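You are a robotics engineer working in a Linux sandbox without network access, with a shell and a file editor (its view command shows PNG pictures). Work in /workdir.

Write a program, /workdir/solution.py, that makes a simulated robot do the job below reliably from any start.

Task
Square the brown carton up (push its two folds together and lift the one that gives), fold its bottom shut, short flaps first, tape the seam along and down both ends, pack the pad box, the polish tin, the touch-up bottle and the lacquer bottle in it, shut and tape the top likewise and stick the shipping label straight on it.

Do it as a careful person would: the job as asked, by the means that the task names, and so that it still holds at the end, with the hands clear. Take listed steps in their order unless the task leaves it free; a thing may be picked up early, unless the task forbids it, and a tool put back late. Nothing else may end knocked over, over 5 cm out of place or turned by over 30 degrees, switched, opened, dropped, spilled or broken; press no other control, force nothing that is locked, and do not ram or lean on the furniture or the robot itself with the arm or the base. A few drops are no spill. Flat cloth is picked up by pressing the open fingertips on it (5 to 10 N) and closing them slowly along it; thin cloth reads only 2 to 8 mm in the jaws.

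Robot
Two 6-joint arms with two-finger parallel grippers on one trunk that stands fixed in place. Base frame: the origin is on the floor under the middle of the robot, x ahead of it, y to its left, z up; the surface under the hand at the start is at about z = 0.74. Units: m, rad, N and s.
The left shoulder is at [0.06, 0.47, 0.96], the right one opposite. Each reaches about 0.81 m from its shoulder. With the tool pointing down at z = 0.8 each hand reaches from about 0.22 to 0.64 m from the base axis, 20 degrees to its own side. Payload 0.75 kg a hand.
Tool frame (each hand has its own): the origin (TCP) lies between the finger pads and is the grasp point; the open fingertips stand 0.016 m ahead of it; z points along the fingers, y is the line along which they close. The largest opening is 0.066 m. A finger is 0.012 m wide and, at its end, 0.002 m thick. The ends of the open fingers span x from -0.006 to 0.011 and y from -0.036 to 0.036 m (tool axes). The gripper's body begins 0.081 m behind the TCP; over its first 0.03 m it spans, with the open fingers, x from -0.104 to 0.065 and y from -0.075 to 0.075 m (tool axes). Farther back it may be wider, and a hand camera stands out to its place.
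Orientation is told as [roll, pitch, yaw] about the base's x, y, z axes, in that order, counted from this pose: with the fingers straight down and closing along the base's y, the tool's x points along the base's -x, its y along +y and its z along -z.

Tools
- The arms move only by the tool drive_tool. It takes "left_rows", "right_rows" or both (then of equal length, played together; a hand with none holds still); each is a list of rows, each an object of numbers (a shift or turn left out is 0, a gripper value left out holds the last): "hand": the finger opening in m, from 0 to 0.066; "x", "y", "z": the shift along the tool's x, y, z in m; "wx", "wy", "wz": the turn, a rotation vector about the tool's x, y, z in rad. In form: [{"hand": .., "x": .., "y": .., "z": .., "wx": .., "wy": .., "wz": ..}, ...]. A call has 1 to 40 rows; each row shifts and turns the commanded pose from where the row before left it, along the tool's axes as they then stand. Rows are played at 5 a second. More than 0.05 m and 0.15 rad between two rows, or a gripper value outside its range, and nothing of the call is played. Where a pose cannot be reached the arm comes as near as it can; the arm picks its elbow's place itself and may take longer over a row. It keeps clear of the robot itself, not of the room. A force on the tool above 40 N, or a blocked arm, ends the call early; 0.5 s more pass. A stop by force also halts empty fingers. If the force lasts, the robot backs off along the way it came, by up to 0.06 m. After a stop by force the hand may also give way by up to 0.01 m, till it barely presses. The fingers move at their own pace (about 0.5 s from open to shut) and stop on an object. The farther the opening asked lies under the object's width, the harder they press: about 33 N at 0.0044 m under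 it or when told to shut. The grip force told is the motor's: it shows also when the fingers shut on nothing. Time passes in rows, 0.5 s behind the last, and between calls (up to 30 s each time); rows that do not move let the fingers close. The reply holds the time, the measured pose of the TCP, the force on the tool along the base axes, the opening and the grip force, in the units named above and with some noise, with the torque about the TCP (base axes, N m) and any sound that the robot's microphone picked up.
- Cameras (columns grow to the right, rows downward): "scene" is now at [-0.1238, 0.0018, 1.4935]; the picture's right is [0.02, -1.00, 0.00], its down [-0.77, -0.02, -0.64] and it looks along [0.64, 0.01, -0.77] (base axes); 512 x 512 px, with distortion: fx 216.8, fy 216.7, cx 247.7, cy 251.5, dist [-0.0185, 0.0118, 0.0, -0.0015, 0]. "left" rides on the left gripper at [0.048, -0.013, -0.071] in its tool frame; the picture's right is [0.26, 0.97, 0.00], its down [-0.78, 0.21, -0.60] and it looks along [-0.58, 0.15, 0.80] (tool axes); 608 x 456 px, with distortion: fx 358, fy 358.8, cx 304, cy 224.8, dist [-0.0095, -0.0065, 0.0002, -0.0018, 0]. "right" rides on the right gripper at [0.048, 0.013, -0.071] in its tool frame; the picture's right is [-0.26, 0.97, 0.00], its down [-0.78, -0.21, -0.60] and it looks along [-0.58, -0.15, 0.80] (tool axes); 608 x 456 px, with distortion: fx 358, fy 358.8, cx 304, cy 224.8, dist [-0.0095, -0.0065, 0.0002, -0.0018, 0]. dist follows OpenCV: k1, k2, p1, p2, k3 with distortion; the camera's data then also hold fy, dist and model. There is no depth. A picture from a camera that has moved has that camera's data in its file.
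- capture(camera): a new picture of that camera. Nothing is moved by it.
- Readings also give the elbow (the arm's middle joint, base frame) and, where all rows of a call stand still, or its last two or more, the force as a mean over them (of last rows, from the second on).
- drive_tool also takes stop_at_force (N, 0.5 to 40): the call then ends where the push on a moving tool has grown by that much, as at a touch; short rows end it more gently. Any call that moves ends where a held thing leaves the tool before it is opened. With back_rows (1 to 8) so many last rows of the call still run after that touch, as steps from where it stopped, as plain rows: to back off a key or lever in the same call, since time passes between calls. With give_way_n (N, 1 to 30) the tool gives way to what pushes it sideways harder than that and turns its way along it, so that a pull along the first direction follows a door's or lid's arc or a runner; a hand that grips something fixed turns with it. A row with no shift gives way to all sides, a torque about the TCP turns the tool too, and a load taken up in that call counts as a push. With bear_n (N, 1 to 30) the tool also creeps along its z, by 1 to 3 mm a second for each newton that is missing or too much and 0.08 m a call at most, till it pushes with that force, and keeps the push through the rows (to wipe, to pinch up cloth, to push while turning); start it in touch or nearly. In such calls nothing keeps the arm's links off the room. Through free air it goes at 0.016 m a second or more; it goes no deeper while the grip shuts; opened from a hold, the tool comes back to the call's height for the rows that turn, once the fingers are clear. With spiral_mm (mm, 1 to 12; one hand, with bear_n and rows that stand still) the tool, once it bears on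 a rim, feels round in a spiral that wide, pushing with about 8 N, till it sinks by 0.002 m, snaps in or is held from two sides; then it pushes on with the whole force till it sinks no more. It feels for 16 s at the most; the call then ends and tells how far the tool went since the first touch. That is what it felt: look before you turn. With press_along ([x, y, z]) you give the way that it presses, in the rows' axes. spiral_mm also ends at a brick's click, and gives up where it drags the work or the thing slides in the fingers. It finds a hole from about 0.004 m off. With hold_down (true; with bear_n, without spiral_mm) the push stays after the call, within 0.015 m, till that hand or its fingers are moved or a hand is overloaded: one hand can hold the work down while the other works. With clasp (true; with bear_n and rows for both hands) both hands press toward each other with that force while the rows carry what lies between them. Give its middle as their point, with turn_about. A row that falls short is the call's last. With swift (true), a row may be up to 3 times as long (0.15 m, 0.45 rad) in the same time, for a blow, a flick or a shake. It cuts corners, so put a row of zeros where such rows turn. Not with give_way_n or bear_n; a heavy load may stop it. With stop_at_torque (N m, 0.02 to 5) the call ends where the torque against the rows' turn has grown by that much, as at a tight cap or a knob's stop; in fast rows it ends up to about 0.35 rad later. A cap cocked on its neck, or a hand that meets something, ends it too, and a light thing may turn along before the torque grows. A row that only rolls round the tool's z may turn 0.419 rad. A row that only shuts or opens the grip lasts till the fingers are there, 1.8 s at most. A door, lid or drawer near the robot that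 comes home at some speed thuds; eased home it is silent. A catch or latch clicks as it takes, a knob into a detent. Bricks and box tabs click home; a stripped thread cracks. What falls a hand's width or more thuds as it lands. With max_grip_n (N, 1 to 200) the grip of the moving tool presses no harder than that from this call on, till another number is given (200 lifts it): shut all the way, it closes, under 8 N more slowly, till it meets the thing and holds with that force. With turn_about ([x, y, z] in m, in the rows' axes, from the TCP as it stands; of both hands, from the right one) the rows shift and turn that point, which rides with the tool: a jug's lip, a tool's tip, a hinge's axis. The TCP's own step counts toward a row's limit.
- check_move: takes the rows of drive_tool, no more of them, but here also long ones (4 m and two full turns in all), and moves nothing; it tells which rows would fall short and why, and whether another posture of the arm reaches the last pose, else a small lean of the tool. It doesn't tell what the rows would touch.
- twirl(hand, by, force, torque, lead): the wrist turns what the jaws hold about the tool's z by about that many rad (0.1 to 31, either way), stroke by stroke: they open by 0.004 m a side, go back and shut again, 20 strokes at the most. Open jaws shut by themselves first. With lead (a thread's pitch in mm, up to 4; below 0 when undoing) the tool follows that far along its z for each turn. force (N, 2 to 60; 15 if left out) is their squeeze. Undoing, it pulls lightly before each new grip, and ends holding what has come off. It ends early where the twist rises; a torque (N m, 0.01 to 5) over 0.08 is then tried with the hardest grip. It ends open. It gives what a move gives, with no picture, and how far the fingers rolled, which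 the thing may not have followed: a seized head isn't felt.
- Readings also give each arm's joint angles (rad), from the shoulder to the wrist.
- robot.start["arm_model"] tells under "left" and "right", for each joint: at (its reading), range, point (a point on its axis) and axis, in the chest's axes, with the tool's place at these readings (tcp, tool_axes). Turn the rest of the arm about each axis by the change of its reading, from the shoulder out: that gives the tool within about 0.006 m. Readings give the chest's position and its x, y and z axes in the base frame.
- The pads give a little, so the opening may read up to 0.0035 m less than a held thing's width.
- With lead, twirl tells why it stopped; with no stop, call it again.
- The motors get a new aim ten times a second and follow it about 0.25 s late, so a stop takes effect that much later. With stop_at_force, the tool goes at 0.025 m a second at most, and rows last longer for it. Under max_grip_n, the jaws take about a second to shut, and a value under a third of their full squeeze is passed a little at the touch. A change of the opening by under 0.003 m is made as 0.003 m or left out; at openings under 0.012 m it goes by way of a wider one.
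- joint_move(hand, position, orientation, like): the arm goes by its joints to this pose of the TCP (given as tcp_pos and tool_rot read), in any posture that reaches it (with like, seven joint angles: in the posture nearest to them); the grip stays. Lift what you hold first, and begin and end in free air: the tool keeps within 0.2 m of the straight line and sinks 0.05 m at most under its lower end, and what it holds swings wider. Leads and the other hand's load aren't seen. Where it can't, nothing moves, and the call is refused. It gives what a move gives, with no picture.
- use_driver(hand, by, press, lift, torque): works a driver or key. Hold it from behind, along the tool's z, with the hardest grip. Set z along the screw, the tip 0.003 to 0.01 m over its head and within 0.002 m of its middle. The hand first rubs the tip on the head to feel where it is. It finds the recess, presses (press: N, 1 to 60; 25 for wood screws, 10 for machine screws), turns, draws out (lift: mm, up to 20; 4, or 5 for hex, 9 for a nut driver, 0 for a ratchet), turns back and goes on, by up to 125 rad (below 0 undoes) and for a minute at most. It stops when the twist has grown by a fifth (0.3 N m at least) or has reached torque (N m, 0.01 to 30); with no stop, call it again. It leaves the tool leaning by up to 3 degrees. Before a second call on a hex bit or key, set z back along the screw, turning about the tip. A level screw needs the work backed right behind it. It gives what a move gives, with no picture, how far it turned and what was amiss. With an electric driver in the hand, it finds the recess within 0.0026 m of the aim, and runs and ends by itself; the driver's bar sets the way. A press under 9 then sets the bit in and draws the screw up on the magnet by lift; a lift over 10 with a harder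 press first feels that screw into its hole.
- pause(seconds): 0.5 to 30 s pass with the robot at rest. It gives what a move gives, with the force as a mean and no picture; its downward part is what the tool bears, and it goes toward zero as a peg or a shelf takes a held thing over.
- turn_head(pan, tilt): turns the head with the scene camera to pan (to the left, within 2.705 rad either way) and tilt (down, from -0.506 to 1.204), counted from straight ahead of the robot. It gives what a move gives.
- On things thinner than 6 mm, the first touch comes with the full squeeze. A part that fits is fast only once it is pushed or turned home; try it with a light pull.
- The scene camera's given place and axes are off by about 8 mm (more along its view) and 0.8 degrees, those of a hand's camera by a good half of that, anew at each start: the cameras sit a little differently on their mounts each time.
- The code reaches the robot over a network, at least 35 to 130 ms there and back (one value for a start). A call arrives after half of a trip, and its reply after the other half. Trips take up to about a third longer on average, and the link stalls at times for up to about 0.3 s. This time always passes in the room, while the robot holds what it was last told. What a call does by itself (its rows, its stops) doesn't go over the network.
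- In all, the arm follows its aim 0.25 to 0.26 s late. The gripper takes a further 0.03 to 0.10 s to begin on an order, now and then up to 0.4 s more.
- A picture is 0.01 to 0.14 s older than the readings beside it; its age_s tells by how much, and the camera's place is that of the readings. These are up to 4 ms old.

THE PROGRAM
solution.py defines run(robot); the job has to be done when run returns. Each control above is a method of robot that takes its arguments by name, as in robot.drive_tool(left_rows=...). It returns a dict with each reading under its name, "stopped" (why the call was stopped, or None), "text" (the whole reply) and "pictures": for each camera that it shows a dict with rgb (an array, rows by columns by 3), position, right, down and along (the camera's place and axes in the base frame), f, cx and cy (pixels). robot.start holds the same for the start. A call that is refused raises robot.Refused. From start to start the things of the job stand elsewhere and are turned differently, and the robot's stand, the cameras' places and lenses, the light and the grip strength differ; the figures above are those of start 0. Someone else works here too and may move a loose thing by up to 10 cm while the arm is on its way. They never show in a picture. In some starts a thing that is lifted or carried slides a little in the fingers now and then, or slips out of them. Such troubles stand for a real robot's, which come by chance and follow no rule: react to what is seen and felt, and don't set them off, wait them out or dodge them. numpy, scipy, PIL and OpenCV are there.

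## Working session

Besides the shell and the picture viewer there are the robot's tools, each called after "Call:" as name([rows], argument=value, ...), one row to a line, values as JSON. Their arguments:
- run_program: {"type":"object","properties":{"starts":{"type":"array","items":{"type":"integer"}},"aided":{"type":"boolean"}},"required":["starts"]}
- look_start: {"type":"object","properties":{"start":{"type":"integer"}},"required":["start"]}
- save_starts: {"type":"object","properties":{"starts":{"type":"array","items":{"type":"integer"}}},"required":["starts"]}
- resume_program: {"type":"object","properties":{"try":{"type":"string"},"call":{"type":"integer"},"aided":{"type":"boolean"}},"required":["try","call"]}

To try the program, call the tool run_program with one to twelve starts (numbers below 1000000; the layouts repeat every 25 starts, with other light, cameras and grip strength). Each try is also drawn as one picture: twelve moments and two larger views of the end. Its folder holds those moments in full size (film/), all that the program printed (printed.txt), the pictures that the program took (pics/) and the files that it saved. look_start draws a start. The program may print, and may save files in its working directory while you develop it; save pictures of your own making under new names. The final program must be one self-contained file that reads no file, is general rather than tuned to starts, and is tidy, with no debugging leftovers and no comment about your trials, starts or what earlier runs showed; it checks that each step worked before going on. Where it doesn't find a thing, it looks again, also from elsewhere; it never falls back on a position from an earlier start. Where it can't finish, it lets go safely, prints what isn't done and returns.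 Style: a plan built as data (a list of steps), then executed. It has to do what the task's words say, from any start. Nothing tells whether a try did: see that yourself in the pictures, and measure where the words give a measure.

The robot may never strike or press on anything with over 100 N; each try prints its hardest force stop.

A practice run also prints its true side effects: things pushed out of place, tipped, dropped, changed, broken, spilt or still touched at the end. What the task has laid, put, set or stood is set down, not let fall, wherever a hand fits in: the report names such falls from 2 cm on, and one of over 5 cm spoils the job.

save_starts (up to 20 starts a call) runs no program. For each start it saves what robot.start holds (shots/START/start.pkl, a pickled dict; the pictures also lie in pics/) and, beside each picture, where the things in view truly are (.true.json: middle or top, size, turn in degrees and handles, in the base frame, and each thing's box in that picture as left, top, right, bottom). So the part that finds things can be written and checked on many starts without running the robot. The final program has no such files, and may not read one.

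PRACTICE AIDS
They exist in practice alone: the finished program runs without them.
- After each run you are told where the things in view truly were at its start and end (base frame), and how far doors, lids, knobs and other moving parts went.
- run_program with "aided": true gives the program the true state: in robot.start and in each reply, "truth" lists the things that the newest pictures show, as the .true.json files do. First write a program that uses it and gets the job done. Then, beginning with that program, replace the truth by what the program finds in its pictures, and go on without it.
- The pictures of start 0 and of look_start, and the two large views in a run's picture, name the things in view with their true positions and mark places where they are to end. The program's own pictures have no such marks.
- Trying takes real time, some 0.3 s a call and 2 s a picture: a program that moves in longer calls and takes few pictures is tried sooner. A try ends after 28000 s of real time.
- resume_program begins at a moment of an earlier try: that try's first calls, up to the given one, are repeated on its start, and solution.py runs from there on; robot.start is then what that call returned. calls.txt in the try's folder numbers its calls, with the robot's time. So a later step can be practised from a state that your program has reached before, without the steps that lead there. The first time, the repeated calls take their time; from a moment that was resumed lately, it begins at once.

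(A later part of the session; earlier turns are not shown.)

View /tmp/m.png

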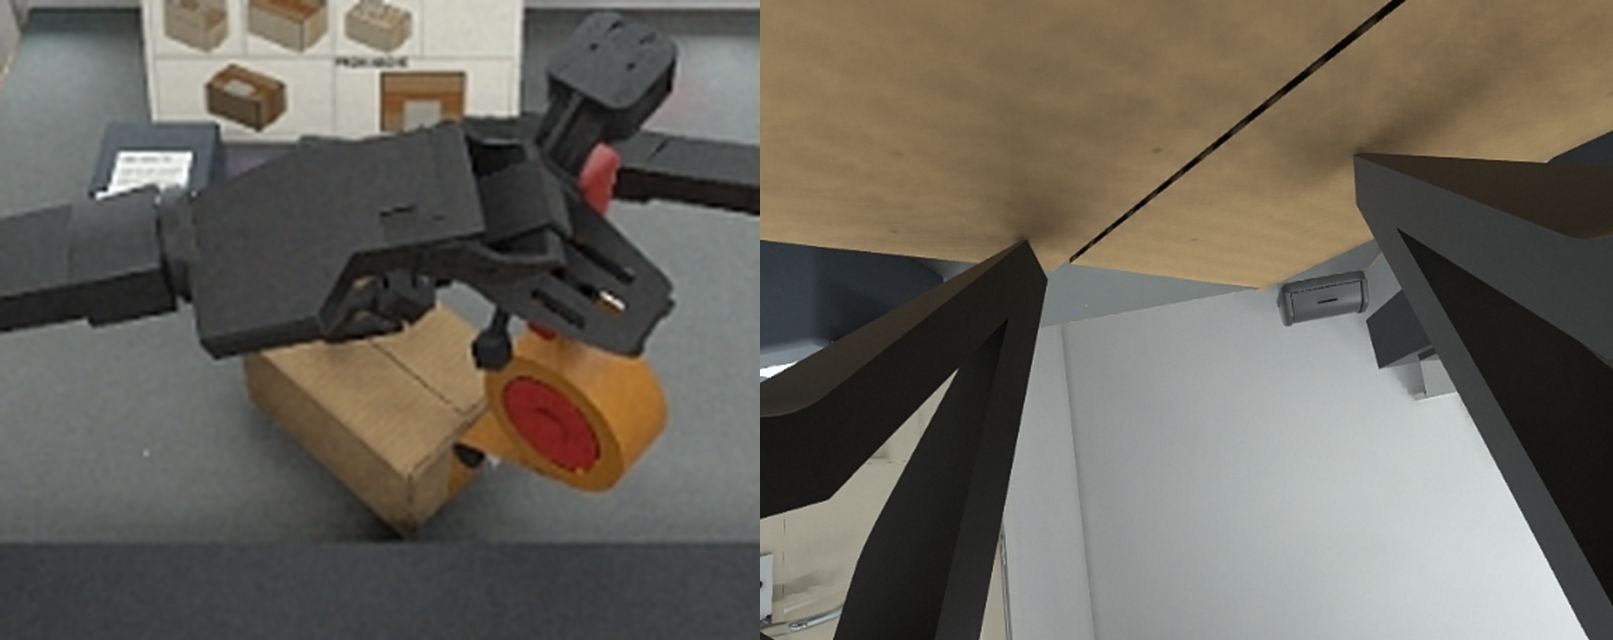

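```bash
cd /workdir && python - <<'EOF'
import glob,re,collections
# in logged runs: rips heard between the wall and the first stretch on the lid
for f in sorted(glob.glob('runs/*/log.txt')):
    run=int(f.split('/')[1][:3])
    if run<80: continue
    L=open(f).read().split('\n'); out=[]; on=False
    for l in L:
        if 'roll -0.115,-0.012' in l: on=True; out.append('|')
        if on and 'heard' in l: out.append(re.sub(r'.*heard: (.*) \|.*',r'\1',l).replace('rip','R').replace(', ',''))
        m=re.search(r'roll (-?[\d.]+),(-?[\d.]+).*ROLLER \((-?\d+) (-?\d+) (-?\d+)\)',l)
        if on and m: out.append('%s/%s/%s'%m.groups()[2:])
        if on and ('lay_tape -0.03' in l): on=False
    if out: print(f.split('/')[1],' '.join(out).replace('|','\n    '))
EOF
```

```text
081_start0 
     -115/-2/-10 -117/-3/1 R -91/-1/12 -97/3/11 -95/-1/11 -92/-1/11 R -72/5/11 
     -116/-6/-13 -115/-7/0 R -86/0/12 -92/0/11 -92/1/11 -91/5/11 R -75/8/12
081_start11 
     -116/2/-11 -118/0/-1 -93/1/12 R -96/6/11 R -77/4/11 
     -116/6/-13 -118/-1/2 -94/3/11 R -96/7/11 R -81/5/11
081_start13 
     -115/1/-11 RR 
     -115/-2/-10 -118/2/-4 R -91/0/12 -92/1/11 -92/1/11 -88/5/11 R -68/5/11 R 
     -115/-1/-16 RR 
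     -114/3/-14 -121/1/0 R -94/3/11 -94/2/11 -93/5/12 -91/8/11 R -71/8/11
081_start16 
     -115/0/-8 RRR 
     -114/3/-9 -116/-1/2 -92/4/12 R -98/3/11 R -79/5/11 
     -114/-2/-13 -114/-3/4 R -88/0/11 -94/2/11 -93/3/11 -92/8/11 R -69/3/11
081_start17 
     -114/2/-14 
     -114/3/-13 RR 
     -114/7/-13 -120/7/-5 R -90/5/13 -93/4/11 -93/3/11 -90/3/11 RR -64/8/11 
     -115/5/-16 R 
     -116/3/-11 R -118/6/-9 -89/5/11 R -93/3/11 R -75/11/11
081_start21 
     -116/-8/-8 -120/-8/-1 R -93/-4/13 -114/11/-3 -116/5/-9 -116/11/-11 R -115/12/-8 
     -111/-7/-13 -117/-7/-3 R -88/-5/12 -93/0/12 -93/-3/12 -90/-1/12 R -71/3/11 
     -116/3/-15 -120/3/-8 R -92/3/11 -93/4/12 -94/5/11 -93/8/11 R -71/9/11
081_start22 
     -116/4/-6 -116/8/-6 -87/10/12 R -91/7/11 R -78/12/11 
     -116/8/-7 -118/8/-4 -94/13/11 R -99/10/11 R -76/12/12
081_start3 
     -116/6/-12 R 
     -115/9/-9 -119/7/0 -91/7/12 R -114/23/-1 -116/23/-7 -116/32/-11 -115/33/-16 snap 
     -112/9/-7 RRR 
     -112/11/-8 -116/6/2 R -90/11/13 -92/11/12 -93/9/11 -91/12/12 -68/10/12 R -62/11/12 
     -116/7/-13 RR 
     -114/5/-1 -117/9/1 -91/14/12 -95/15/11 -92/16/12 -93/15/12 -71/20/12 -70/21/12 -65/25/13 snap -129/4/-41 -122/9/-40 R -116/12/-41 
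     -115/6/-6 RR 
     -117/6/-10 -121/11/0 -92/13/11 -96/12/12 -95/14/11 -91/17/12 -69/16/12 -61/18/12 -57/25/13 snap -129/5/-41 -123/5/-39 R -114/4/-41 R 
     -115/9/-10 -121/6/5 -90/9/11 R -96/9/11 R -77/12/11
081_start5 
     -116/-3/-9 -117/-2/2 -85/-1/11 R -92/2/11 R -79/5/11
081_start8 
     -116/4/-9 -120/2/-3 -94/2/12 R -95/5/12 -82/9/12 R -68/10/12 
     -115/7/-14 -122/1/3 R -95/5/11 -110/15/7 -117/15/-7 -117/15/-1 -117/25/-1 -117/31/-8 -116/31/-13 R snap -129/5/-47 -128/13/-41 -116/9/-41 RR -117/15/-42 
     -117/14/-14 RR 
     -117/12/-10 -124/13/0 -99/13/12 -117/26/-5 -118/20/-9 -117/27/-12 -111/23/3 -116/36/-9 -118/40/-13 snap -129/4/-48 -124/2/-42 R -112/0/-42 
     -111/3/-13 R 
     -110/1/-10 -120/2/-1 -91/3/11 -112/20/-4 -111/10/-9 -113/19/-10 -110/18/-3 -111/28/-10 -111/33/-14 snap -129/2/-48 -120/1/-42 -111/-2/-42 -114/2/-43 -112/2/-47 
     -112/4/-16 
     -111/0/-11 
     -111/1/-8
081_start9 
     -114/0/-10 -119/1/-1 -90/2/13 R -93/3/11 R -79/10/11 
     -115/-1/-13 -118/1/-2 -88/1/12 R -91/2/11 -83/7/11 R -65/0/12
084_start12 
     -117/2/-11 -124/6/-4 R -80/5/11 -80/7/11 -77/7/12 -67/8/12 
     -115/2/-12 -119/-2/1 R -77/6/11 R -81/1/11 -82/4/12 -85/2/11 R -76/4/11
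084_start14 
     -114/8/-9 -122/8/2 R -81/12/12 -82/11/12 R -85/11/12 -74/13/12 
     -117/1/-13 -117/2/-4 R -76/6/11 -78/4/11 R -86/0/11 -88/0/11 R -80/5/11
084_start19 
     -116/4/-11 -119/7/-4 R -79/7/11 -91/11/11 R -73/3/11 
     -118/1/-16 -121/3/-3 R -81/8/11 -82/8/12 -82/7/12 -85/6/11 R -77/11/11
084_start21 
     -114/0/-8 -121/1/-4 R -81/7/11 R -82/3/11 -84/3/11 -84/4/12 R -78/6/11 
     -117/7/-13 -120/7/-2 R -81/8/11 R -81/9/11 -83/6/11 -85/5/11 R -80/12/11
084_start23 
     -116/6/-11 -119/7/0 R -82/8/11 -83/6/12 -84/7/12 -85/7/12 R -76/12/12 
     -116/8/-14 -124/9/-5 R -84/9/11 -85/8/11 -86/6/11 -84/6/11 R -74/8/12
084_start3 
     -116/-1/-5 -119/-1/-1 R -78/3/11 -79/4/11 -79/4/11 R -83/2/11 R -72/4/11 
     -115/6/-18 R 
     -116/3/-2 RRR 
     -115/8/-16 -117/7/1 R -79/13/11 R -84/7/12 -87/3/11 R -71/7/11
084_start4 
     -116/4/-10 -117/2/-1 R -78/4/11 -78/5/11 R -82/2/12 R -74/6/11 
     -115/6/-11 -121/7/3 R -87/9/11 -85/10/12 -86/12/12 -68/13/12
084_start6 
     -116/1/-11 
     -115/1/-10 RRR 
     -115/2/-12 -119/-1/-3 R -79/-1/11 R -87/2/11 -90/1/12 R -71/4/11 
     -116/4/-15 -117/4/2 R -79/8/11 -79/9/12 -81/6/11 R -82/5/11 R -73/10/11
085_start13 
     -115/3/-12 R 
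     -116/7/-11 RR 
     -113/7/-13 -116/8/-3 R -76/7/12 R -88/5/12 R -73/-3/11 
     -115/5/-16 R 
     -115/4/-6 RR 
     -117/10/-14 -122/7/-3 R -82/7/11 -93/11/11 R -75/4/11
085_start15 
     -116/3/-10 -118/2/-4 R -77/7/11 -81/8/11 -80/7/12 R -82/7/12 R -74/11/12 
     -116/4/-15 -117/4/0 R -77/9/11 -80/8/11 -80/8/12 -80/7/11 -73/8/11
085_start18 
     -116/1/-11 -120/2/-3 R -78/3/11 -82/7/11 -82/7/12 -70/7/11 
     -116/7/-16 -120/10/0 R -81/9/11 -81/9/11 R -83/8/11 R -78/12/12
085_start2 
     -115/0/-9 -118/1/0 R -78/1/11 -81/3/12 R -83/0/11 R -71/1/11 
     -116/5/-13 -118/5/0 R -80/7/11 -79/8/12 -80/9/11 R -84/10/11 R -72/10/11
085_start20 
     -116/-1/-11 -116/0/-1 R -76/4/11 -78/5/11 -80/0/12 R -71/3/11 
     -115/-2/-8 -115/-3/4 R -73/3/11 -77/2/11 R -84/3/11 R -75/6/11
085_start22 
     -115/0/-7 -116/-1/-2 R -76/5/11 -81/6/11 R -83/2/12 R -74/5/12 
     -116/-2/-11 -120/-3/0 R -77/3/11 R -85/5/11 -85/2/12 R -71/4/11
085_start24 
     -116/6/-10 R 
     -115/5/-18 R 
     -115/3/-2 -120/4/-3 R -79/9/11 -79/8/12 -80/6/11 -67/10/12 R 
     -114/5/-21 
     -114/3/-7 RR 
     -115/2/-9 -120/5/-2 R -81/6/11 -82/7/11 -81/6/11 -83/6/11 -70/6/11
085_start5 
     -115/1/-13 -115/1/0 R -70/2/12 -73/4/12 -80/0/11 R -71/4/11 
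     -116/0/-15 -116/1/-4 R -72/7/11 -77/5/11 -81/1/12 RR -76/6/12
085_start7 
     -116/4/-10 -115/3/-2 R -78/4/11 -78/7/11 -79/6/12 -82/6/12 R -88/3/12 R -79/8/12
085_start8 
     -115/7/-6 -122/5/-3 R -83/4/12 -86/7/11 -86/4/11 R -78/10/12 
     -115/11/-14 -121/8/-1 R -79/8/11 R -82/9/11 -85/10/12 -91/10/11 -84/15/11
087_start51 
     -116/-1/-11 -124/3/-4 R -82/7/11 -82/6/12 R -86/6/11 -86/5/12 R -80/10/12 
     -115/5/-15 -120/5/-3 R -80/6/11 -81/8/11 R -86/6/11 -88/7/11 -81/13/11
087_start52 
     -117/2/-10 R -119/4/0 R -78/4/12 -81/6/12 R -88/2/11 R -79/8/11 
     -116/1/-10 -119/3/-4 R -80/8/11 -80/12/11 R -88/8/11 R -79/10/11
087_start53 
     -116/3/-6 -118/4/0 R -78/10/11 R -82/5/12 -88/4/11 R -77/9/11 
     -114/4/-13 -116/3/-2 R -79/7/11 R -82/5/11 -83/5/11 -85/5/11 -81/11/11 R
087_start54 
     -115/2/-10 -117/1/1 R -77/6/12 -80/6/11 R -84/2/12 R -75/11/12 
     -116/2/-12 -118/1/3 R -81/6/11 -80/7/12 R -83/6/11 -86/6/12 R -74/9/12
087_start56 
     -115/2/-10 -115/2/-3 R -78/7/11 -79/10/11 R -85/5/11 R -75/11/12
087_start57 
     -114/3/-9 -118/2/-4 R -79/2/11 -79/3/12 -80/3/12 R -84/4/12 R -77/3/11 
     -116/4/-15 -117/3/-1 R -75/5/11 -77/7/11 -77/4/12 R -80/5/12 R -71/6/11
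087_start59 
     -117/-1/-8 R 
     -117/-1/-8 RR 
     -116/7/-9 -118/5/0 R -77/6/13 -79/7/12 R -83/7/12 -88/7/12 R -76/11/12 
     -115/5/-12 -118/1/-2 R -76/6/12 -77/7/12 R -81/8/12 R -75/9/11
087_start60 
     -115/-1/-9 R 
     -115/4/-9 RR 
     -116/5/-13 -119/3/-1 snapR -78/7/11 R -83/4/11 -85/1/11 R -68/6/11 
     -116/7/-14 R 
     -113/6/2 
     -116/13/-21 -121/9/-1 snapR -78/12/11 R -87/10/11 -88/8/12 R -68/8/11
087_start66 
     -116/1/-8 -115/-1/0 R -76/4/11 -80/-1/11 R -85/-1/11 -85/-5/12 R -75/-1/11 
     -117/1/-14 -116/0/1 R -75/3/11 -78/3/11 -82/0/11 R -76/4/11
087_start67 
     -116/2/-12 -116/1/-5 R -75/2/11 -75/3/11 -76/1/11 -78/3/11 -69/6/11 
     -115/6/-13 -115/5/3 R -78/8/11 -83/8/11 R -84/8/11 R -73/10/11
087_start74 
     -116/0/-10 R 
     -115/-1/-10 RR 
     -114/0/-12 -118/5/-2 R -79/5/11 -79/6/11 -80/4/11 -67/4/11 
     -116/2/-14 -117/3/-3 snapR -73/4/12 -76/5/11 R -83/2/11 R -76/9/11
089_start55 
     -115/-3/-13 R 
     -116/9/-10 RR 
     -114/10/-13 -116/12/-5 R -76/11/12 -82/8/11 -81/5/12 -67/5/12 
     -115/10/-16 R 
     -111/15/3 
     -116/33/-16 -117/23/1 -75/25/13 -84/20/12 -85/20/12 -67/24/13 -66/20/13 -60/27/13 -59/25/14 -68/31/14 -64/33/13 -55/40/14 
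     -117/36/-14 
     -118/40/-5 
     -116/42/-6 
     -118/35/-7 
     -117/34/-3 
     -117/45/-3 
     -117/53/-15 -118/42/4 -81/43/13 -84/42/13 -85/38/13 -70/41/13 -70/41/13 -62/46/14 -63/44/14 -59/64/17 -60/63/15 -64/85/14 -138/-1/-28 -125/-3/-46 -123/4/-40 R -117/3/-41 R 
     -116/6/-15 -118/5/4 R -78/8/11 -78/9/12 R -83/7/11 R -75/11/11
089_start56 
     -115/5/-12 R 
     -116/5/-11 RR 
     -115/8/-10 -118/6/-1 R -81/6/11 -82/8/11 -82/7/12 R -71/11/11 
     -117/4/-15 -121/8/-9 R -76/8/11 -79/8/11 -81/4/11 -73/9/11
089_start58 
     -115/1/-8 -119/3/1 R -79/6/11 -80/6/11 -79/6/12 R -88/8/11 R -77/8/11 
     -118/5/-15 -122/8/-6 R -80/8/12 -81/10/11 R -82/9/11 -84/9/12 -84/14/11
089_start61 
     -115/5/-13 R 
     -115/6/-12 RR 
     -115/5/-10 -117/3/-3 R -74/7/11 -76/4/11 -76/4/11 R -62/4/11 
     -116/9/-19 -118/9/-2 snapR -74/11/11 -75/10/11 -76/12/11 -77/12/12 -66/8/11
089_start62 
     -116/3/-12 R 
     -117/9/-9 RR 
     -116/4/-9 -122/8/-2 R -84/11/12 -85/11/12 -84/10/12 R -72/11/12 
     -115/6/-16 -114/1/2 snapR -75/7/11 -81/5/12 R -84/2/11 R -76/6/11
089_start63 
     -116/4/-14 R 
     -116/4/-14 RRR 
     -116/6/-9 -118/0/-4 R -77/6/12 -79/6/11 R -82/3/11 R -65/3/11 
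     -115/1/-16 -118/-2/0 R -79/3/11 -78/4/11 R -82/4/11 -84/3/11 R -78/5/11
089_start64 
     -116/3/-11 -116/3/-2 R -73/5/12 -75/2/12 -82/3/11 R -85/4/11 R -78/7/11 
     -115/6/-14 R 
     -116/0/-5 RR 
     -116/6/-19 -122/1/0 R -77/6/12 R -85/6/11 -86/5/11 R -72/10/11
089_start65 
     -115/5/-9 -121/0/3 R -84/5/11 -86/5/11 -85/5/12 -89/5/12 R -80/9/11 
     -115/4/-11 -120/5/-3 R -81/6/11 R -83/6/11 -83/4/12 -85/4/12 R -77/13/12
089_start68 
     -116/1/-13 -117/-1/-2 R -77/3/11 -78/6/11 -81/2/11 R -86/1/11 R -74/5/11 
     -114/-1/-12 -119/4/0 R -75/4/11 -78/6/10 -82/4/11 -73/9/11
089_start69 
     -117/3/-13 -122/6/-3 R -79/4/11 -79/5/11 -80/5/11 -69/7/11 
     -116/6/-18 R 
     -114/5/-11 RR 
     -116/5/-9 -120/7/-5 R -83/8/11 -84/8/12 -86/9/11 R -69/10/12
089_start71 
     -116/-4/-9 -116/-1/3 R -76/2/11 -77/1/11 -79/2/11 R -82/-2/11 R -75/3/11 
     -116/-3/-15 -117/-3/-3 R -77/4/12 -78/3/11 R -83/0/11 R -72/4/11
089_start72 
     -116/0/-8 -115/1/2 R -73/5/11 -79/5/12 R -83/1/12 R -70/6/11 
     -116/-4/-7 -117/3/-1 R -77/6/11 -78/5/12 -80/3/12 R -83/5/12 R -74/9/12
091_start55 
     -117/3/-16 R 
     -116/3/-10 RR 
     -115/2/-13 -118/1/2 -123/2/21 R -80/1/12 -81/1/11 -81/3/11 -81/1/11 R -74/5/11
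098_start114 
     -116/3/-8 -122/3/-2 -127/1/19 R -84/13/12 -86/10/11 -88/11/12 -74/17/12 
     -116/-1/-13 -123/0/-4 -125/1/21 R -83/9/11 -85/11/11 -88/6/11 -90/6/12 R -81/13/11
098_start115 
     -117/1/-9 -119/2/-4 -124/2/17 R -78/6/11 -81/6/11 -83/6/11 R -85/5/11 R -73/11/12
098_start116 
     -116/3/-13 -118/3/1 -120/0/23 R -77/7/11 -80/6/12 R -86/3/11 R -76/7/12 
     -117/3/-13 -119/3/0 -123/0/24 R -81/8/11 R -80/9/12 -82/9/11 -84/8/12 R -78/10/11
098_start121 
     -117/0/-14 -116/2/-2 -121/2/21 R -77/3/11 -78/3/11 -80/4/11 R -83/3/12 R -71/5/11
098_start122 
     -115/1/-8 R 
     -117/1/-12 RR 
     -117/1/-9 -120/2/0 -122/1/18 R -79/6/12 -81/5/12 R -80/5/12 R -66/9/12 
     -116/2/-13 R 
     -115/4/-3 RR 
     -115/7/-13 -114/6/-1 -117/5/21 R -75/11/11 -77/9/12 -77/9/12 R -82/11/12 R -69/10/11
098_start123 
     -115/4/-11 -121/6/-1 -126/9/17 R -82/11/12 -86/13/11 -85/11/12 -91/12/12 -77/14/12
101_start121 
     -116/3/-17 -120/4/-5 -123/5/18 R -81/8/11 -82/6/11 R -82/7/11 -67/6/11
103_start126 
     -115/5/-11 -122/7/-4 -127/4/17 R -81/7/11 -81/9/12 -82/6/11 -71/9/11 
     -114/6/-14 -119/2/7 -126/5/20 R -79/7/11 -82/8/12 R -85/6/11 -84/8/12 -73/10/11
103_start129 
     -117/1/-7 -116/-1/3 -122/-1/23 R -78/4/12 -84/6/11 -84/2/12 -89/1/11 R -73/4/11
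```

```bash
cd /workdir && wc -l src/*.py && cat src/f_tape.py
```

```text
   288 src/a_base.py
   338 src/b_drive.py
   369 src/c_see.py
   398 src/c_things.py
   186 src/d_flat.py
   255 src/e_box.py
   335 src/f_tape.py
   301 src/g_goods.py
   123 src/h_label.py
   124 src/i_plan.py
  2717 total
# ---------------------------------------------------------------- taping

def gun_grasp(x, y, z, pitch):
    return Frame(vec(x, y, z), rot_y(-math.radians(pitch)) @ HAND_DOWN @ yawed(180))


GUN_GRASP = gun_grasp(-0.187, 0.0316, -0.003, 10)       # the tool as it takes the lying gun
GUN_HANGING = gun_grasp(-0.193, 0.033, -0.007, 52)      # and once the gun has swung down to its stop
GUN_DANGLING = gun_grasp(-0.25, 0.0316, 0, 90)          # or when it hangs by the end of its handle
GUN_SWING = vec(0, 1, 0, 1, 0, 1)                       # the turns and shifts that the fingers leave it
GUN_BALLS = np.array([(x, y, z, 0.018) for x, y in ((0, 0), (-0.012, 0.018), (-0.035, 0.03)) for z in (-0.014, 0.014)]
                     + [(-0.105 + 0.027 * cos(a), 0.06 + 0.027 * sin(a), 0, 0.034) for a in range(0, 360, 60)]
                     + [(x, 0.0316, 0, 0.02) for x in np.linspace(-0.17, -0.283, 5)])


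def gun_load(grasp):
    balls = np.c_[grasp.local(GUN_BALLS[:, :3]), GUN_BALLS[:, 3]]
    return Load(balls, 0.35, grasp.local((-0.11, 0.04, 0)), grasp.local(ZERO), reach=0.574)


def measure_grasp(job, heed=1):
    """Sees how the gun sits in the left hand, and takes over the turns and shifts that it is to `heed`.

    Returns whether the gun was seen.
    """
    body, (_, grasp) = job.body, job.held['left']
    view, tool = job.eyes.snap('left'), body.tool('left')
    result = fit([view], lambda change: (placed(tool * nudged(grasp, change).inverse, GUN.shape), [view.frame]),
                 np.zeros(6), (0.02, 0.1, 0.02, 0.006, 0.0015, 0.006), (0.02, 0.012, 0.006, 0.003, 0.002))
    if result.support > 0.4:
        grasp = nudged(grasp, result.values * heed)
        job.held['left'], body.arms['left'].load = (GUN, grasp), gun_load(grasp)
    return result.support > 0.4


class Roller:
    """Steers the gun's roller over the carton."""

    def __init__(self, job, key):
        self.job, self.body, self.box = job, job.body, job.carton
        self.key = vec(*key)    # where it was last sent
        self.stray = ZERO       # how far the soft arm lets it stray sideways for each newton of its push
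        self.aside = 0.0        # how far beside the seam it is steered

    def pose(self, _, along, height, pitch, push_along, push_up):
        """The roller at `along` and `height` from the middle of the lid, the handle raised by `pitch`."""
        seam = self.box.R[:, 0]
        x, y = -seam * cos(pitch) - UP * sin(pitch), -seam * sin(pitch) + UP * cos(pitch)
        force = seam * push_along + UP * push_up
        place = self.box.at(along, self.aside, CARD + height) - self.stray * norm(force)
        return Way(*(Frame(place, np.c_[x, y, np.cross(x, y)]) * self.job.held['left'][1]), force=force)

    def roll(self, keys, step=0.005):
        """Goes on through these keys; returns where along the seam it has got to."""
        arm = self.body.arms['left']
        self.body.sweep(['left'], self.pose, [self.key, *keys], step)
        self.key, place, push = vec(*keys[-1]), self.body.tool('left').place(arm.load.point), norm(arm.force)
        off = place - Frame(*arm.way[:2]).place(arm.load.point)
        self.stray = ZERO
        if push > 3:
            self.stray = np.clip(off - arm.force * (off @ arm.force) / push ** 2, -0.012, 0.012) / push
        along, _, height = self.box.local(place)
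        require(height > CARD + self.key[1] - 0.013, 'the roller has slipped off the lid')
        return along

    def realign(self, aside):
        """Eases the roller off the card, where it can move sideways, and sees whether the gun has swung."""
        push = self.key[3:]
        self.roll([np.r_[self.key[:2] - 0.004 * unit(push), self.key[2], 0, 0]])
        measure_grasp(self.job, GUN_SWING)
        self.aside = aside
        self.roll([self.key])

    def press(self, keys):
        """Rolls from key to key; a stretch where no tape is heard to come off is done again, harder and aside."""
        for last in keys:
            first = self.key
            self.roll([last])
            for aside, gain in ((None, 1.15), (0.0, 1.15), (-0.007, 1.2), (0.007, 1.25)):
                if 'rip' not in self.body.sounds:
                    if aside is not None:
                        self.realign(aside)
                    harder = vec(1, 1, 1, gain, gain)
                    self.roll([last * harder])
                    self.roll([first * harder, last * harder])
            self.key, self.aside = vec(*last), self.aside if 'rip' in self.body.sounds else 0.0
            self.body.sounds.clear()


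def hold_pose(box):
    """The right hand's open fingertips on the lid, one on each long flap."""
    def pose(_, along, across, height, push):
        R = leaning(heading(box.yaw + np.interp(height, (0, 0.045), (52, 40))), 40)
        return fingertips_at(box.at(along, across, CARD + height), R, TIP_FRONT, WIDE, -UP * push)
    return pose


TAIL = 0.043
GUN_OVER = [(0.135, 0.09, 58, 0, 0), (-0.138, 0.09, 72, 0, 0), (-0.138, 0.03, 86, 0, 0), (-0.138, -0.03, 92, 0, 0)]
GUN_NEAR = [GUN_OVER[-1], (-0.13, -TAIL, 92, 0, 0)]
GUN_TO_WALL = [(-0.118, -TAIL, 92, 0, 0)]
GUN_UP_WALL = [(-0.115, -TAIL, 92, 6.1, 0), (-0.115, -0.012, 92, 6.1, 1)]
GUN_OFF_WALL = [(-0.115, -0.004, 92, 0, 1)]
GUN_ONTO_LID = [(-0.117, 0.018, 92, 0, 1), (-0.076, 0.018, 92, 1, 0), (-0.076, 0.012, 92, 0, -7),
                (-0.076, 0.012, 92, 0, -14)]
GUN_TO_EDGE = [(along, 0.012, 92, 0, -14) for along in (-0.081, -0.088, -0.089, -0.091)]
GUN_ALONG = [(along, 0.012, np.interp(along, (-0.069, 0, 0.085), (88, 64, 39)),
              0, np.interp(along, (-0.04, 0.085), (-14, -9))) for along in np.linspace(-0.066, 0.085, 7)]
GUN_OFF_LID = [(0.1, 0.012, 35, 1, -6), (0.112, 0.01, 35, 2, 0), (0.121, 0.005, 35, 1, 0), (0.121, -0.011, 35, 0, -1)]
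GUN_DOWN_WALL = [(0.115, -0.011, 35, -6.5, -1), (0.115, -TAIL + 0.003, 35, -6.5, -1)]
GUN_CUT = [(0.115, -TAIL, 58, -5, 0), (0.115, -TAIL, 58, 0, 0), (0.135, -TAIL, 58, 0, 0), (0.135, 0.03, 58, 0, 0)]
HOLD_FAR = [(0.065, 0, 0.07, 0), (0.065, 0, 0.04, 0), (0.065, 0, 0, 20)]
HOLD_SHUT = [*HOLD_FAR[:2], (0.065, 0, 0, 0), HOLD_FAR[-1]]     # flaps that a first strip holds do not push back
HOLD_ASIDE = [HOLD_FAR[-1], (0.065, 0, 0, 0), (0.065, -0.01, 0.02, 0), (-0.03, -0.16, 0.05, 0)]
HOLD_NEAR = [HOLD_ASIDE[-1], (-0.05, 0, 0.04, 0), (-0.05, 0, 0.005, 0), (-0.05, 0, 0, 0), (-0.05, 0, 0, 15)]
HOLD_AWAY = [HOLD_NEAR[-1], (-0.05, 0, 0, 0), (-0.05, 0, 0.03, 0), HOLD_ASIDE[-1]]
GUN_KEYS = GUN_OVER + GUN_NEAR + GUN_UP_WALL + GUN_ONTO_LID + GUN_ALONG + GUN_OFF_LID + GUN_CUT
HOLD_KEYS = HOLD_FAR + HOLD_ASIDE + HOLD_NEAR + HOLD_AWAY


def handle_way(job, place):
    """The way that takes the gun where it lies; a little askew where the wrist cannot roll so far."""
    def merit(way):
        return min(0.08, job.body.arms['left'].best_track([raised(way, height) for height in (0, 0.08, 0.26)])[1])

    grasp = place * GUN_GRASP
    return max((Way(*grasp.moved(ZERO, skew)) for skew in (0, 3, -3, 6, -6, 9, -9, 12, -12)), key=merit)


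def grip_handle(job, gun, grasp):
    """Grips gently, so that the gun swings between the fingers as it is lifted."""
    body = job.body
    body.grip('left', 0.0, max_grip_n=12)
    body.wait(1)
    require(0.012 < body.opening('left') < 0.03, 'the fingers missed the tape gun')
    del body.things[gun.name]
    job.held['left'] = gun, grasp


def tighten_grip(job, load):
    body = job.body
    body.wait(1)
    body.grip('left', 0.0, max_grip_n=200)
    body.arms['left'].load, body.arms['left'].opening = load, 0.02


def release_handle(job, place):
    job.body.grip('left', 0.05, max_grip_n=200)
    del job.held['left']
    job.note(GUN, place)
    job.body.shift('left', UP * 0.08, step=0.015)


def take_gun(job):
    """Takes the gun by its handle and lets it swing down to its stop."""
    body = job.body
    way = handle_way(job, find(job, GUN))._replace(opening=0.05)
    body.travel({'left': [raised(way, 0.08), way, raised(way, 0.26)]})
    confirm(job, GUN, 'left')
    body.glide({'left': raised(way, 0.03)})
    body.settle('left')
    body.glide({'left': way}, step=0.008)
    grip_handle(job, GUN, GUN_HANGING)
    body.shift('left', UP * 0.16, step=0.008)
    tighten_grip(job, gun_load(GUN_HANGING))
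    body.shift('left', UP * 0.04)
    require(measure_grasp(job), 'the tape gun has not come along')


def put_gun_back(job):
    """Lowers the gun onto its place, where it swings back to level between the loosened fingers."""
    body, way = job.body, handle_way(job, job.gun_home)
    body.travel({'left': [raised(way, 0.22), way]}, step=0.025)
    body.glide({'left': raised(way, 0.145)}, step=0.015)
    body.arms['left'].load = EMPTY
    body.grip('left', 0.0, max_grip_n=12)
    body.glide({'left': raised(way, 0.002)}, step=0.008)
    release_handle(job, job.gun_home)


def dropped_gun_in(job, views):
    """Which way up the views show the gun, and where; or None."""
    options = [(*sighting(gun, views, guess, 0.02, (0,)), gun)
               for gun in (DROPPED_GUN, OVERTURNED_GUN) for guess in hunt(job, gun, views)[:1]]
    support, frame, gun = max(options, key=lambda option: option[0], default=(0, None, None))
    return (gun, frame) if support > 0.45 else None


def find_dropped_gun(job):
    for views in overviews(job):
        rough = dropped_gun_in(job, views)
        if found := rough and dropped_gun_in(job, views_of(job, rough[1].at(-0.15, 0, 0), 0.4)):
            job.note(*found)
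            return found
    raise Failure('the tape gun is not to be seen')


# The end of the handle as the gun is lifted by it and laid down again: along the gun, over the table, and the lean.
TAIL_DOWN = [(-0.25, 0.1, -20), (-0.25, 0.05, -20), (-0.25, 0.024, -20)]
TAIL_UP = [TAIL_DOWN[-1], (-0.24, 0.1, -15), (-0.2, 0.19, -5), (-0.14, 0.3, 0)]
TAIL_SLANT = [(-0.08, 0.3, 0), (-0.08, 0.275, 35), (-0.147, 0.245, 30)]
TAIL_BACK = [TAIL_SLANT[-1], (-0.195, 0.22, 20), (-0.25, 0.17, 0), (-0.265, 0.1, -15), (-0.25, 0.033, -20)]


def tail_pose(place, face):
    """The fingers on the end of the handle of a gun that lies right side up (1) or overturned (-1)."""
    def pose(_, along, height, lean):
        R = place.R @ leaning(vec(-face, 0, 0), -face * lean)
        return Way(place.at(along, face * 0.0316, height + TABLE - GUN.z), R)
    return pose


def lift_gun_by_tail(job):
    """Takes the overturned gun so that it hangs straight down, and can be laid on its other side."""
    body = job.body
    body.approach(['left'], tail_pose(job.places[GUN.name], -1), TAIL_DOWN, TAIL_UP)
    body.grip('left', WIDE)
    pose = tail_pose(confirm(job, OVERTURNED_GUN, 'left'), -1)
    body.glide({'left': pose('left', *TAIL_DOWN[1])._replace(opening=0.05)})
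    body.settle('left')
    body.sweep(['left'], pose, TAIL_DOWN[1:])
    grip_handle(job, OVERTURNED_GUN, GUN_DANGLING)
    body.sweep(['left'], pose, TAIL_UP)
    tighten_grip(job, gun_load(GUN_DANGLING)._replace(point=ZERO))


def lay_gun_down(job):
    """Lays the dangling gun right side up, at about its place."""
    def merit(place):
        keys = TAIL_SLANT + TAIL_BACK[1:]
        return min(0.1, arm.best_track([arm.eased(way) for way in ways_through('left', tail_pose(place, 1), keys)])[1])

    body, arm, home = job.body, job.body.arms['left'], job.gun_home
    place = max((level(0.54, home.p[1], GUN.z, yaw) for yaw in (0, 6, -6, 12, -12, 18, -18)), key=merit)
    pose = tail_pose(place, 1)
    body.approach(['left'], pose, TAIL_SLANT, TAIL_BACK)
    body.sweep(['left'], pose, TAIL_SLANT, step=0.006)
    arm.load = EMPTY
    body.sweep(['left'], pose, TAIL_BACK)
    release_handle(job, place)


def is_gun_back(job):
    frame = inspect(job, GUN, job.gun_home)
    if frame:
        job.note(GUN, frame)
    return frame is not None and is_near(frame, job.gun_home, 0.03, 15)


def return_gun(job):
    """Takes a gun that has slipped from the hand back to its place; the carton makes way for that."""
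    if not is_gun_back(job):
        gun, frame = find_dropped_gun(job)
        require(frame.at(*gun.spot)[1] > job.carton.p[1], 'the tape gun is out of reach')
        slide_box(job, CLEAR_SITE, 0.02, 10)
        job.body.rest('right')
        if gun is OVERTURNED_GUN:
            lift_gun_by_tail(job)
            lay_gun_down(job)
        take_gun(job)
        put_gun_back(job)


def is_shut(job):
    return job.flaps[1::2].min() > 70


def lay_tape(job):
    """One strip: up the near end wall, along the seam and down the far one, while the right hand holds the lid."""
    body, hold, roller = job.body, hold_pose(job.carton), Roller(job, GUN_OVER[0])
    body.approach(['left'], roller.pose, GUN_KEYS)
    roller.roll(GUN_OVER, step=0.025)
    confirm_carton(job)
    require(measure_grasp(job), 'the tape gun has slipped')
    roller.roll(GUN_NEAR, step=0.008)
    body.settle('left')
    body.approach(['right'], hold, HOLD_KEYS)
    body.sweep(['right'], hold, HOLD_SHUT if is_shut(job) else HOLD_FAR, step=0.005)
    roller.roll(GUN_TO_WALL)
    body.sounds.clear()
    roller.press(GUN_UP_WALL)
    roller.roll(GUN_OFF_WALL)
    roller.roll(GUN_ONTO_LID[:1])
    measure_grasp(job, GUN_SWING)
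    roller.roll(GUN_ONTO_LID[1:])
    for key in GUN_TO_EDGE:
        if roller.roll([key]) < -0.085:
            break
    roller.press(GUN_ALONG[:1])
    body.sweep(['right'], hold, HOLD_ASIDE, step=0.015)
    roller.press(GUN_ALONG[1:])
    body.sweep(['right'], hold, HOLD_NEAR, step=0.012)
    roller.roll(GUN_OFF_LID)
    roller.press(GUN_DOWN_WALL)
    roller.roll(GUN_CUT, step=0.006)
    body.sweep(['right'], hold, HOLD_AWAY, step=0.015)


def tape_seam(job, site):
    if job.attempt:
        return_gun(job)
    slide_box(job, site, 0.012, 5)
    job.body.rest('right')
    take_gun(job)
    lay_tape(job)
    job.flaps[1::2] = 90
    note_standing(job)
    put_gun_back(job)


def shows_tape(view, box, spot, normal):
    """Whether a spot of the carton has a deeper colour than the card either side of it."""
    points = box.place([vec(*spot) + (0, across, 0) for across in (-0.012, 0.012, -0.045, 0.045)])
    columns, rows = np.clip(view.project(points), 0, np.subtract(view.size, 1)).astype(int).T
    depths = np.where(view.hidden[rows, columns], math.nan, view.saturation[rows, columns])
    return unit(view.frame.p - points[0]) @ normal > 0.2 and depths[:2].sum() > 1.22 * depths[2:].sum()


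def is_taped(job):
    look(job)
    box, seam, eyes = job.carton, job.carton.R[:, 0], job.eyes
    if not is_shut(job):
        return False
    spots = [((along, 0, CARD), UP) for along in np.linspace(-0.085, 0.085, 5)]
    spots += [((end * (LENGTH / 2 + CARD), 0, -0.025), end * seam) for end in (-1, 1)]
    for slant in (0.6, 0.9, 0.4):
        eyes.go({side: eyes.near_stance(side, box.at(-INWARD[side] * 0.07, 0, 0),
                                        INWARD[side] * (seam * slant + (0, 0.4, 0)) - UP, 0.28) for side in SIDES})
        views = [eyes.snap(side) for side in SIDES]
        spots = [spot for spot in spots if not any(shows_tape(view, box, *spot) for view in views)]
        if not spots:
            return True
    return False
```

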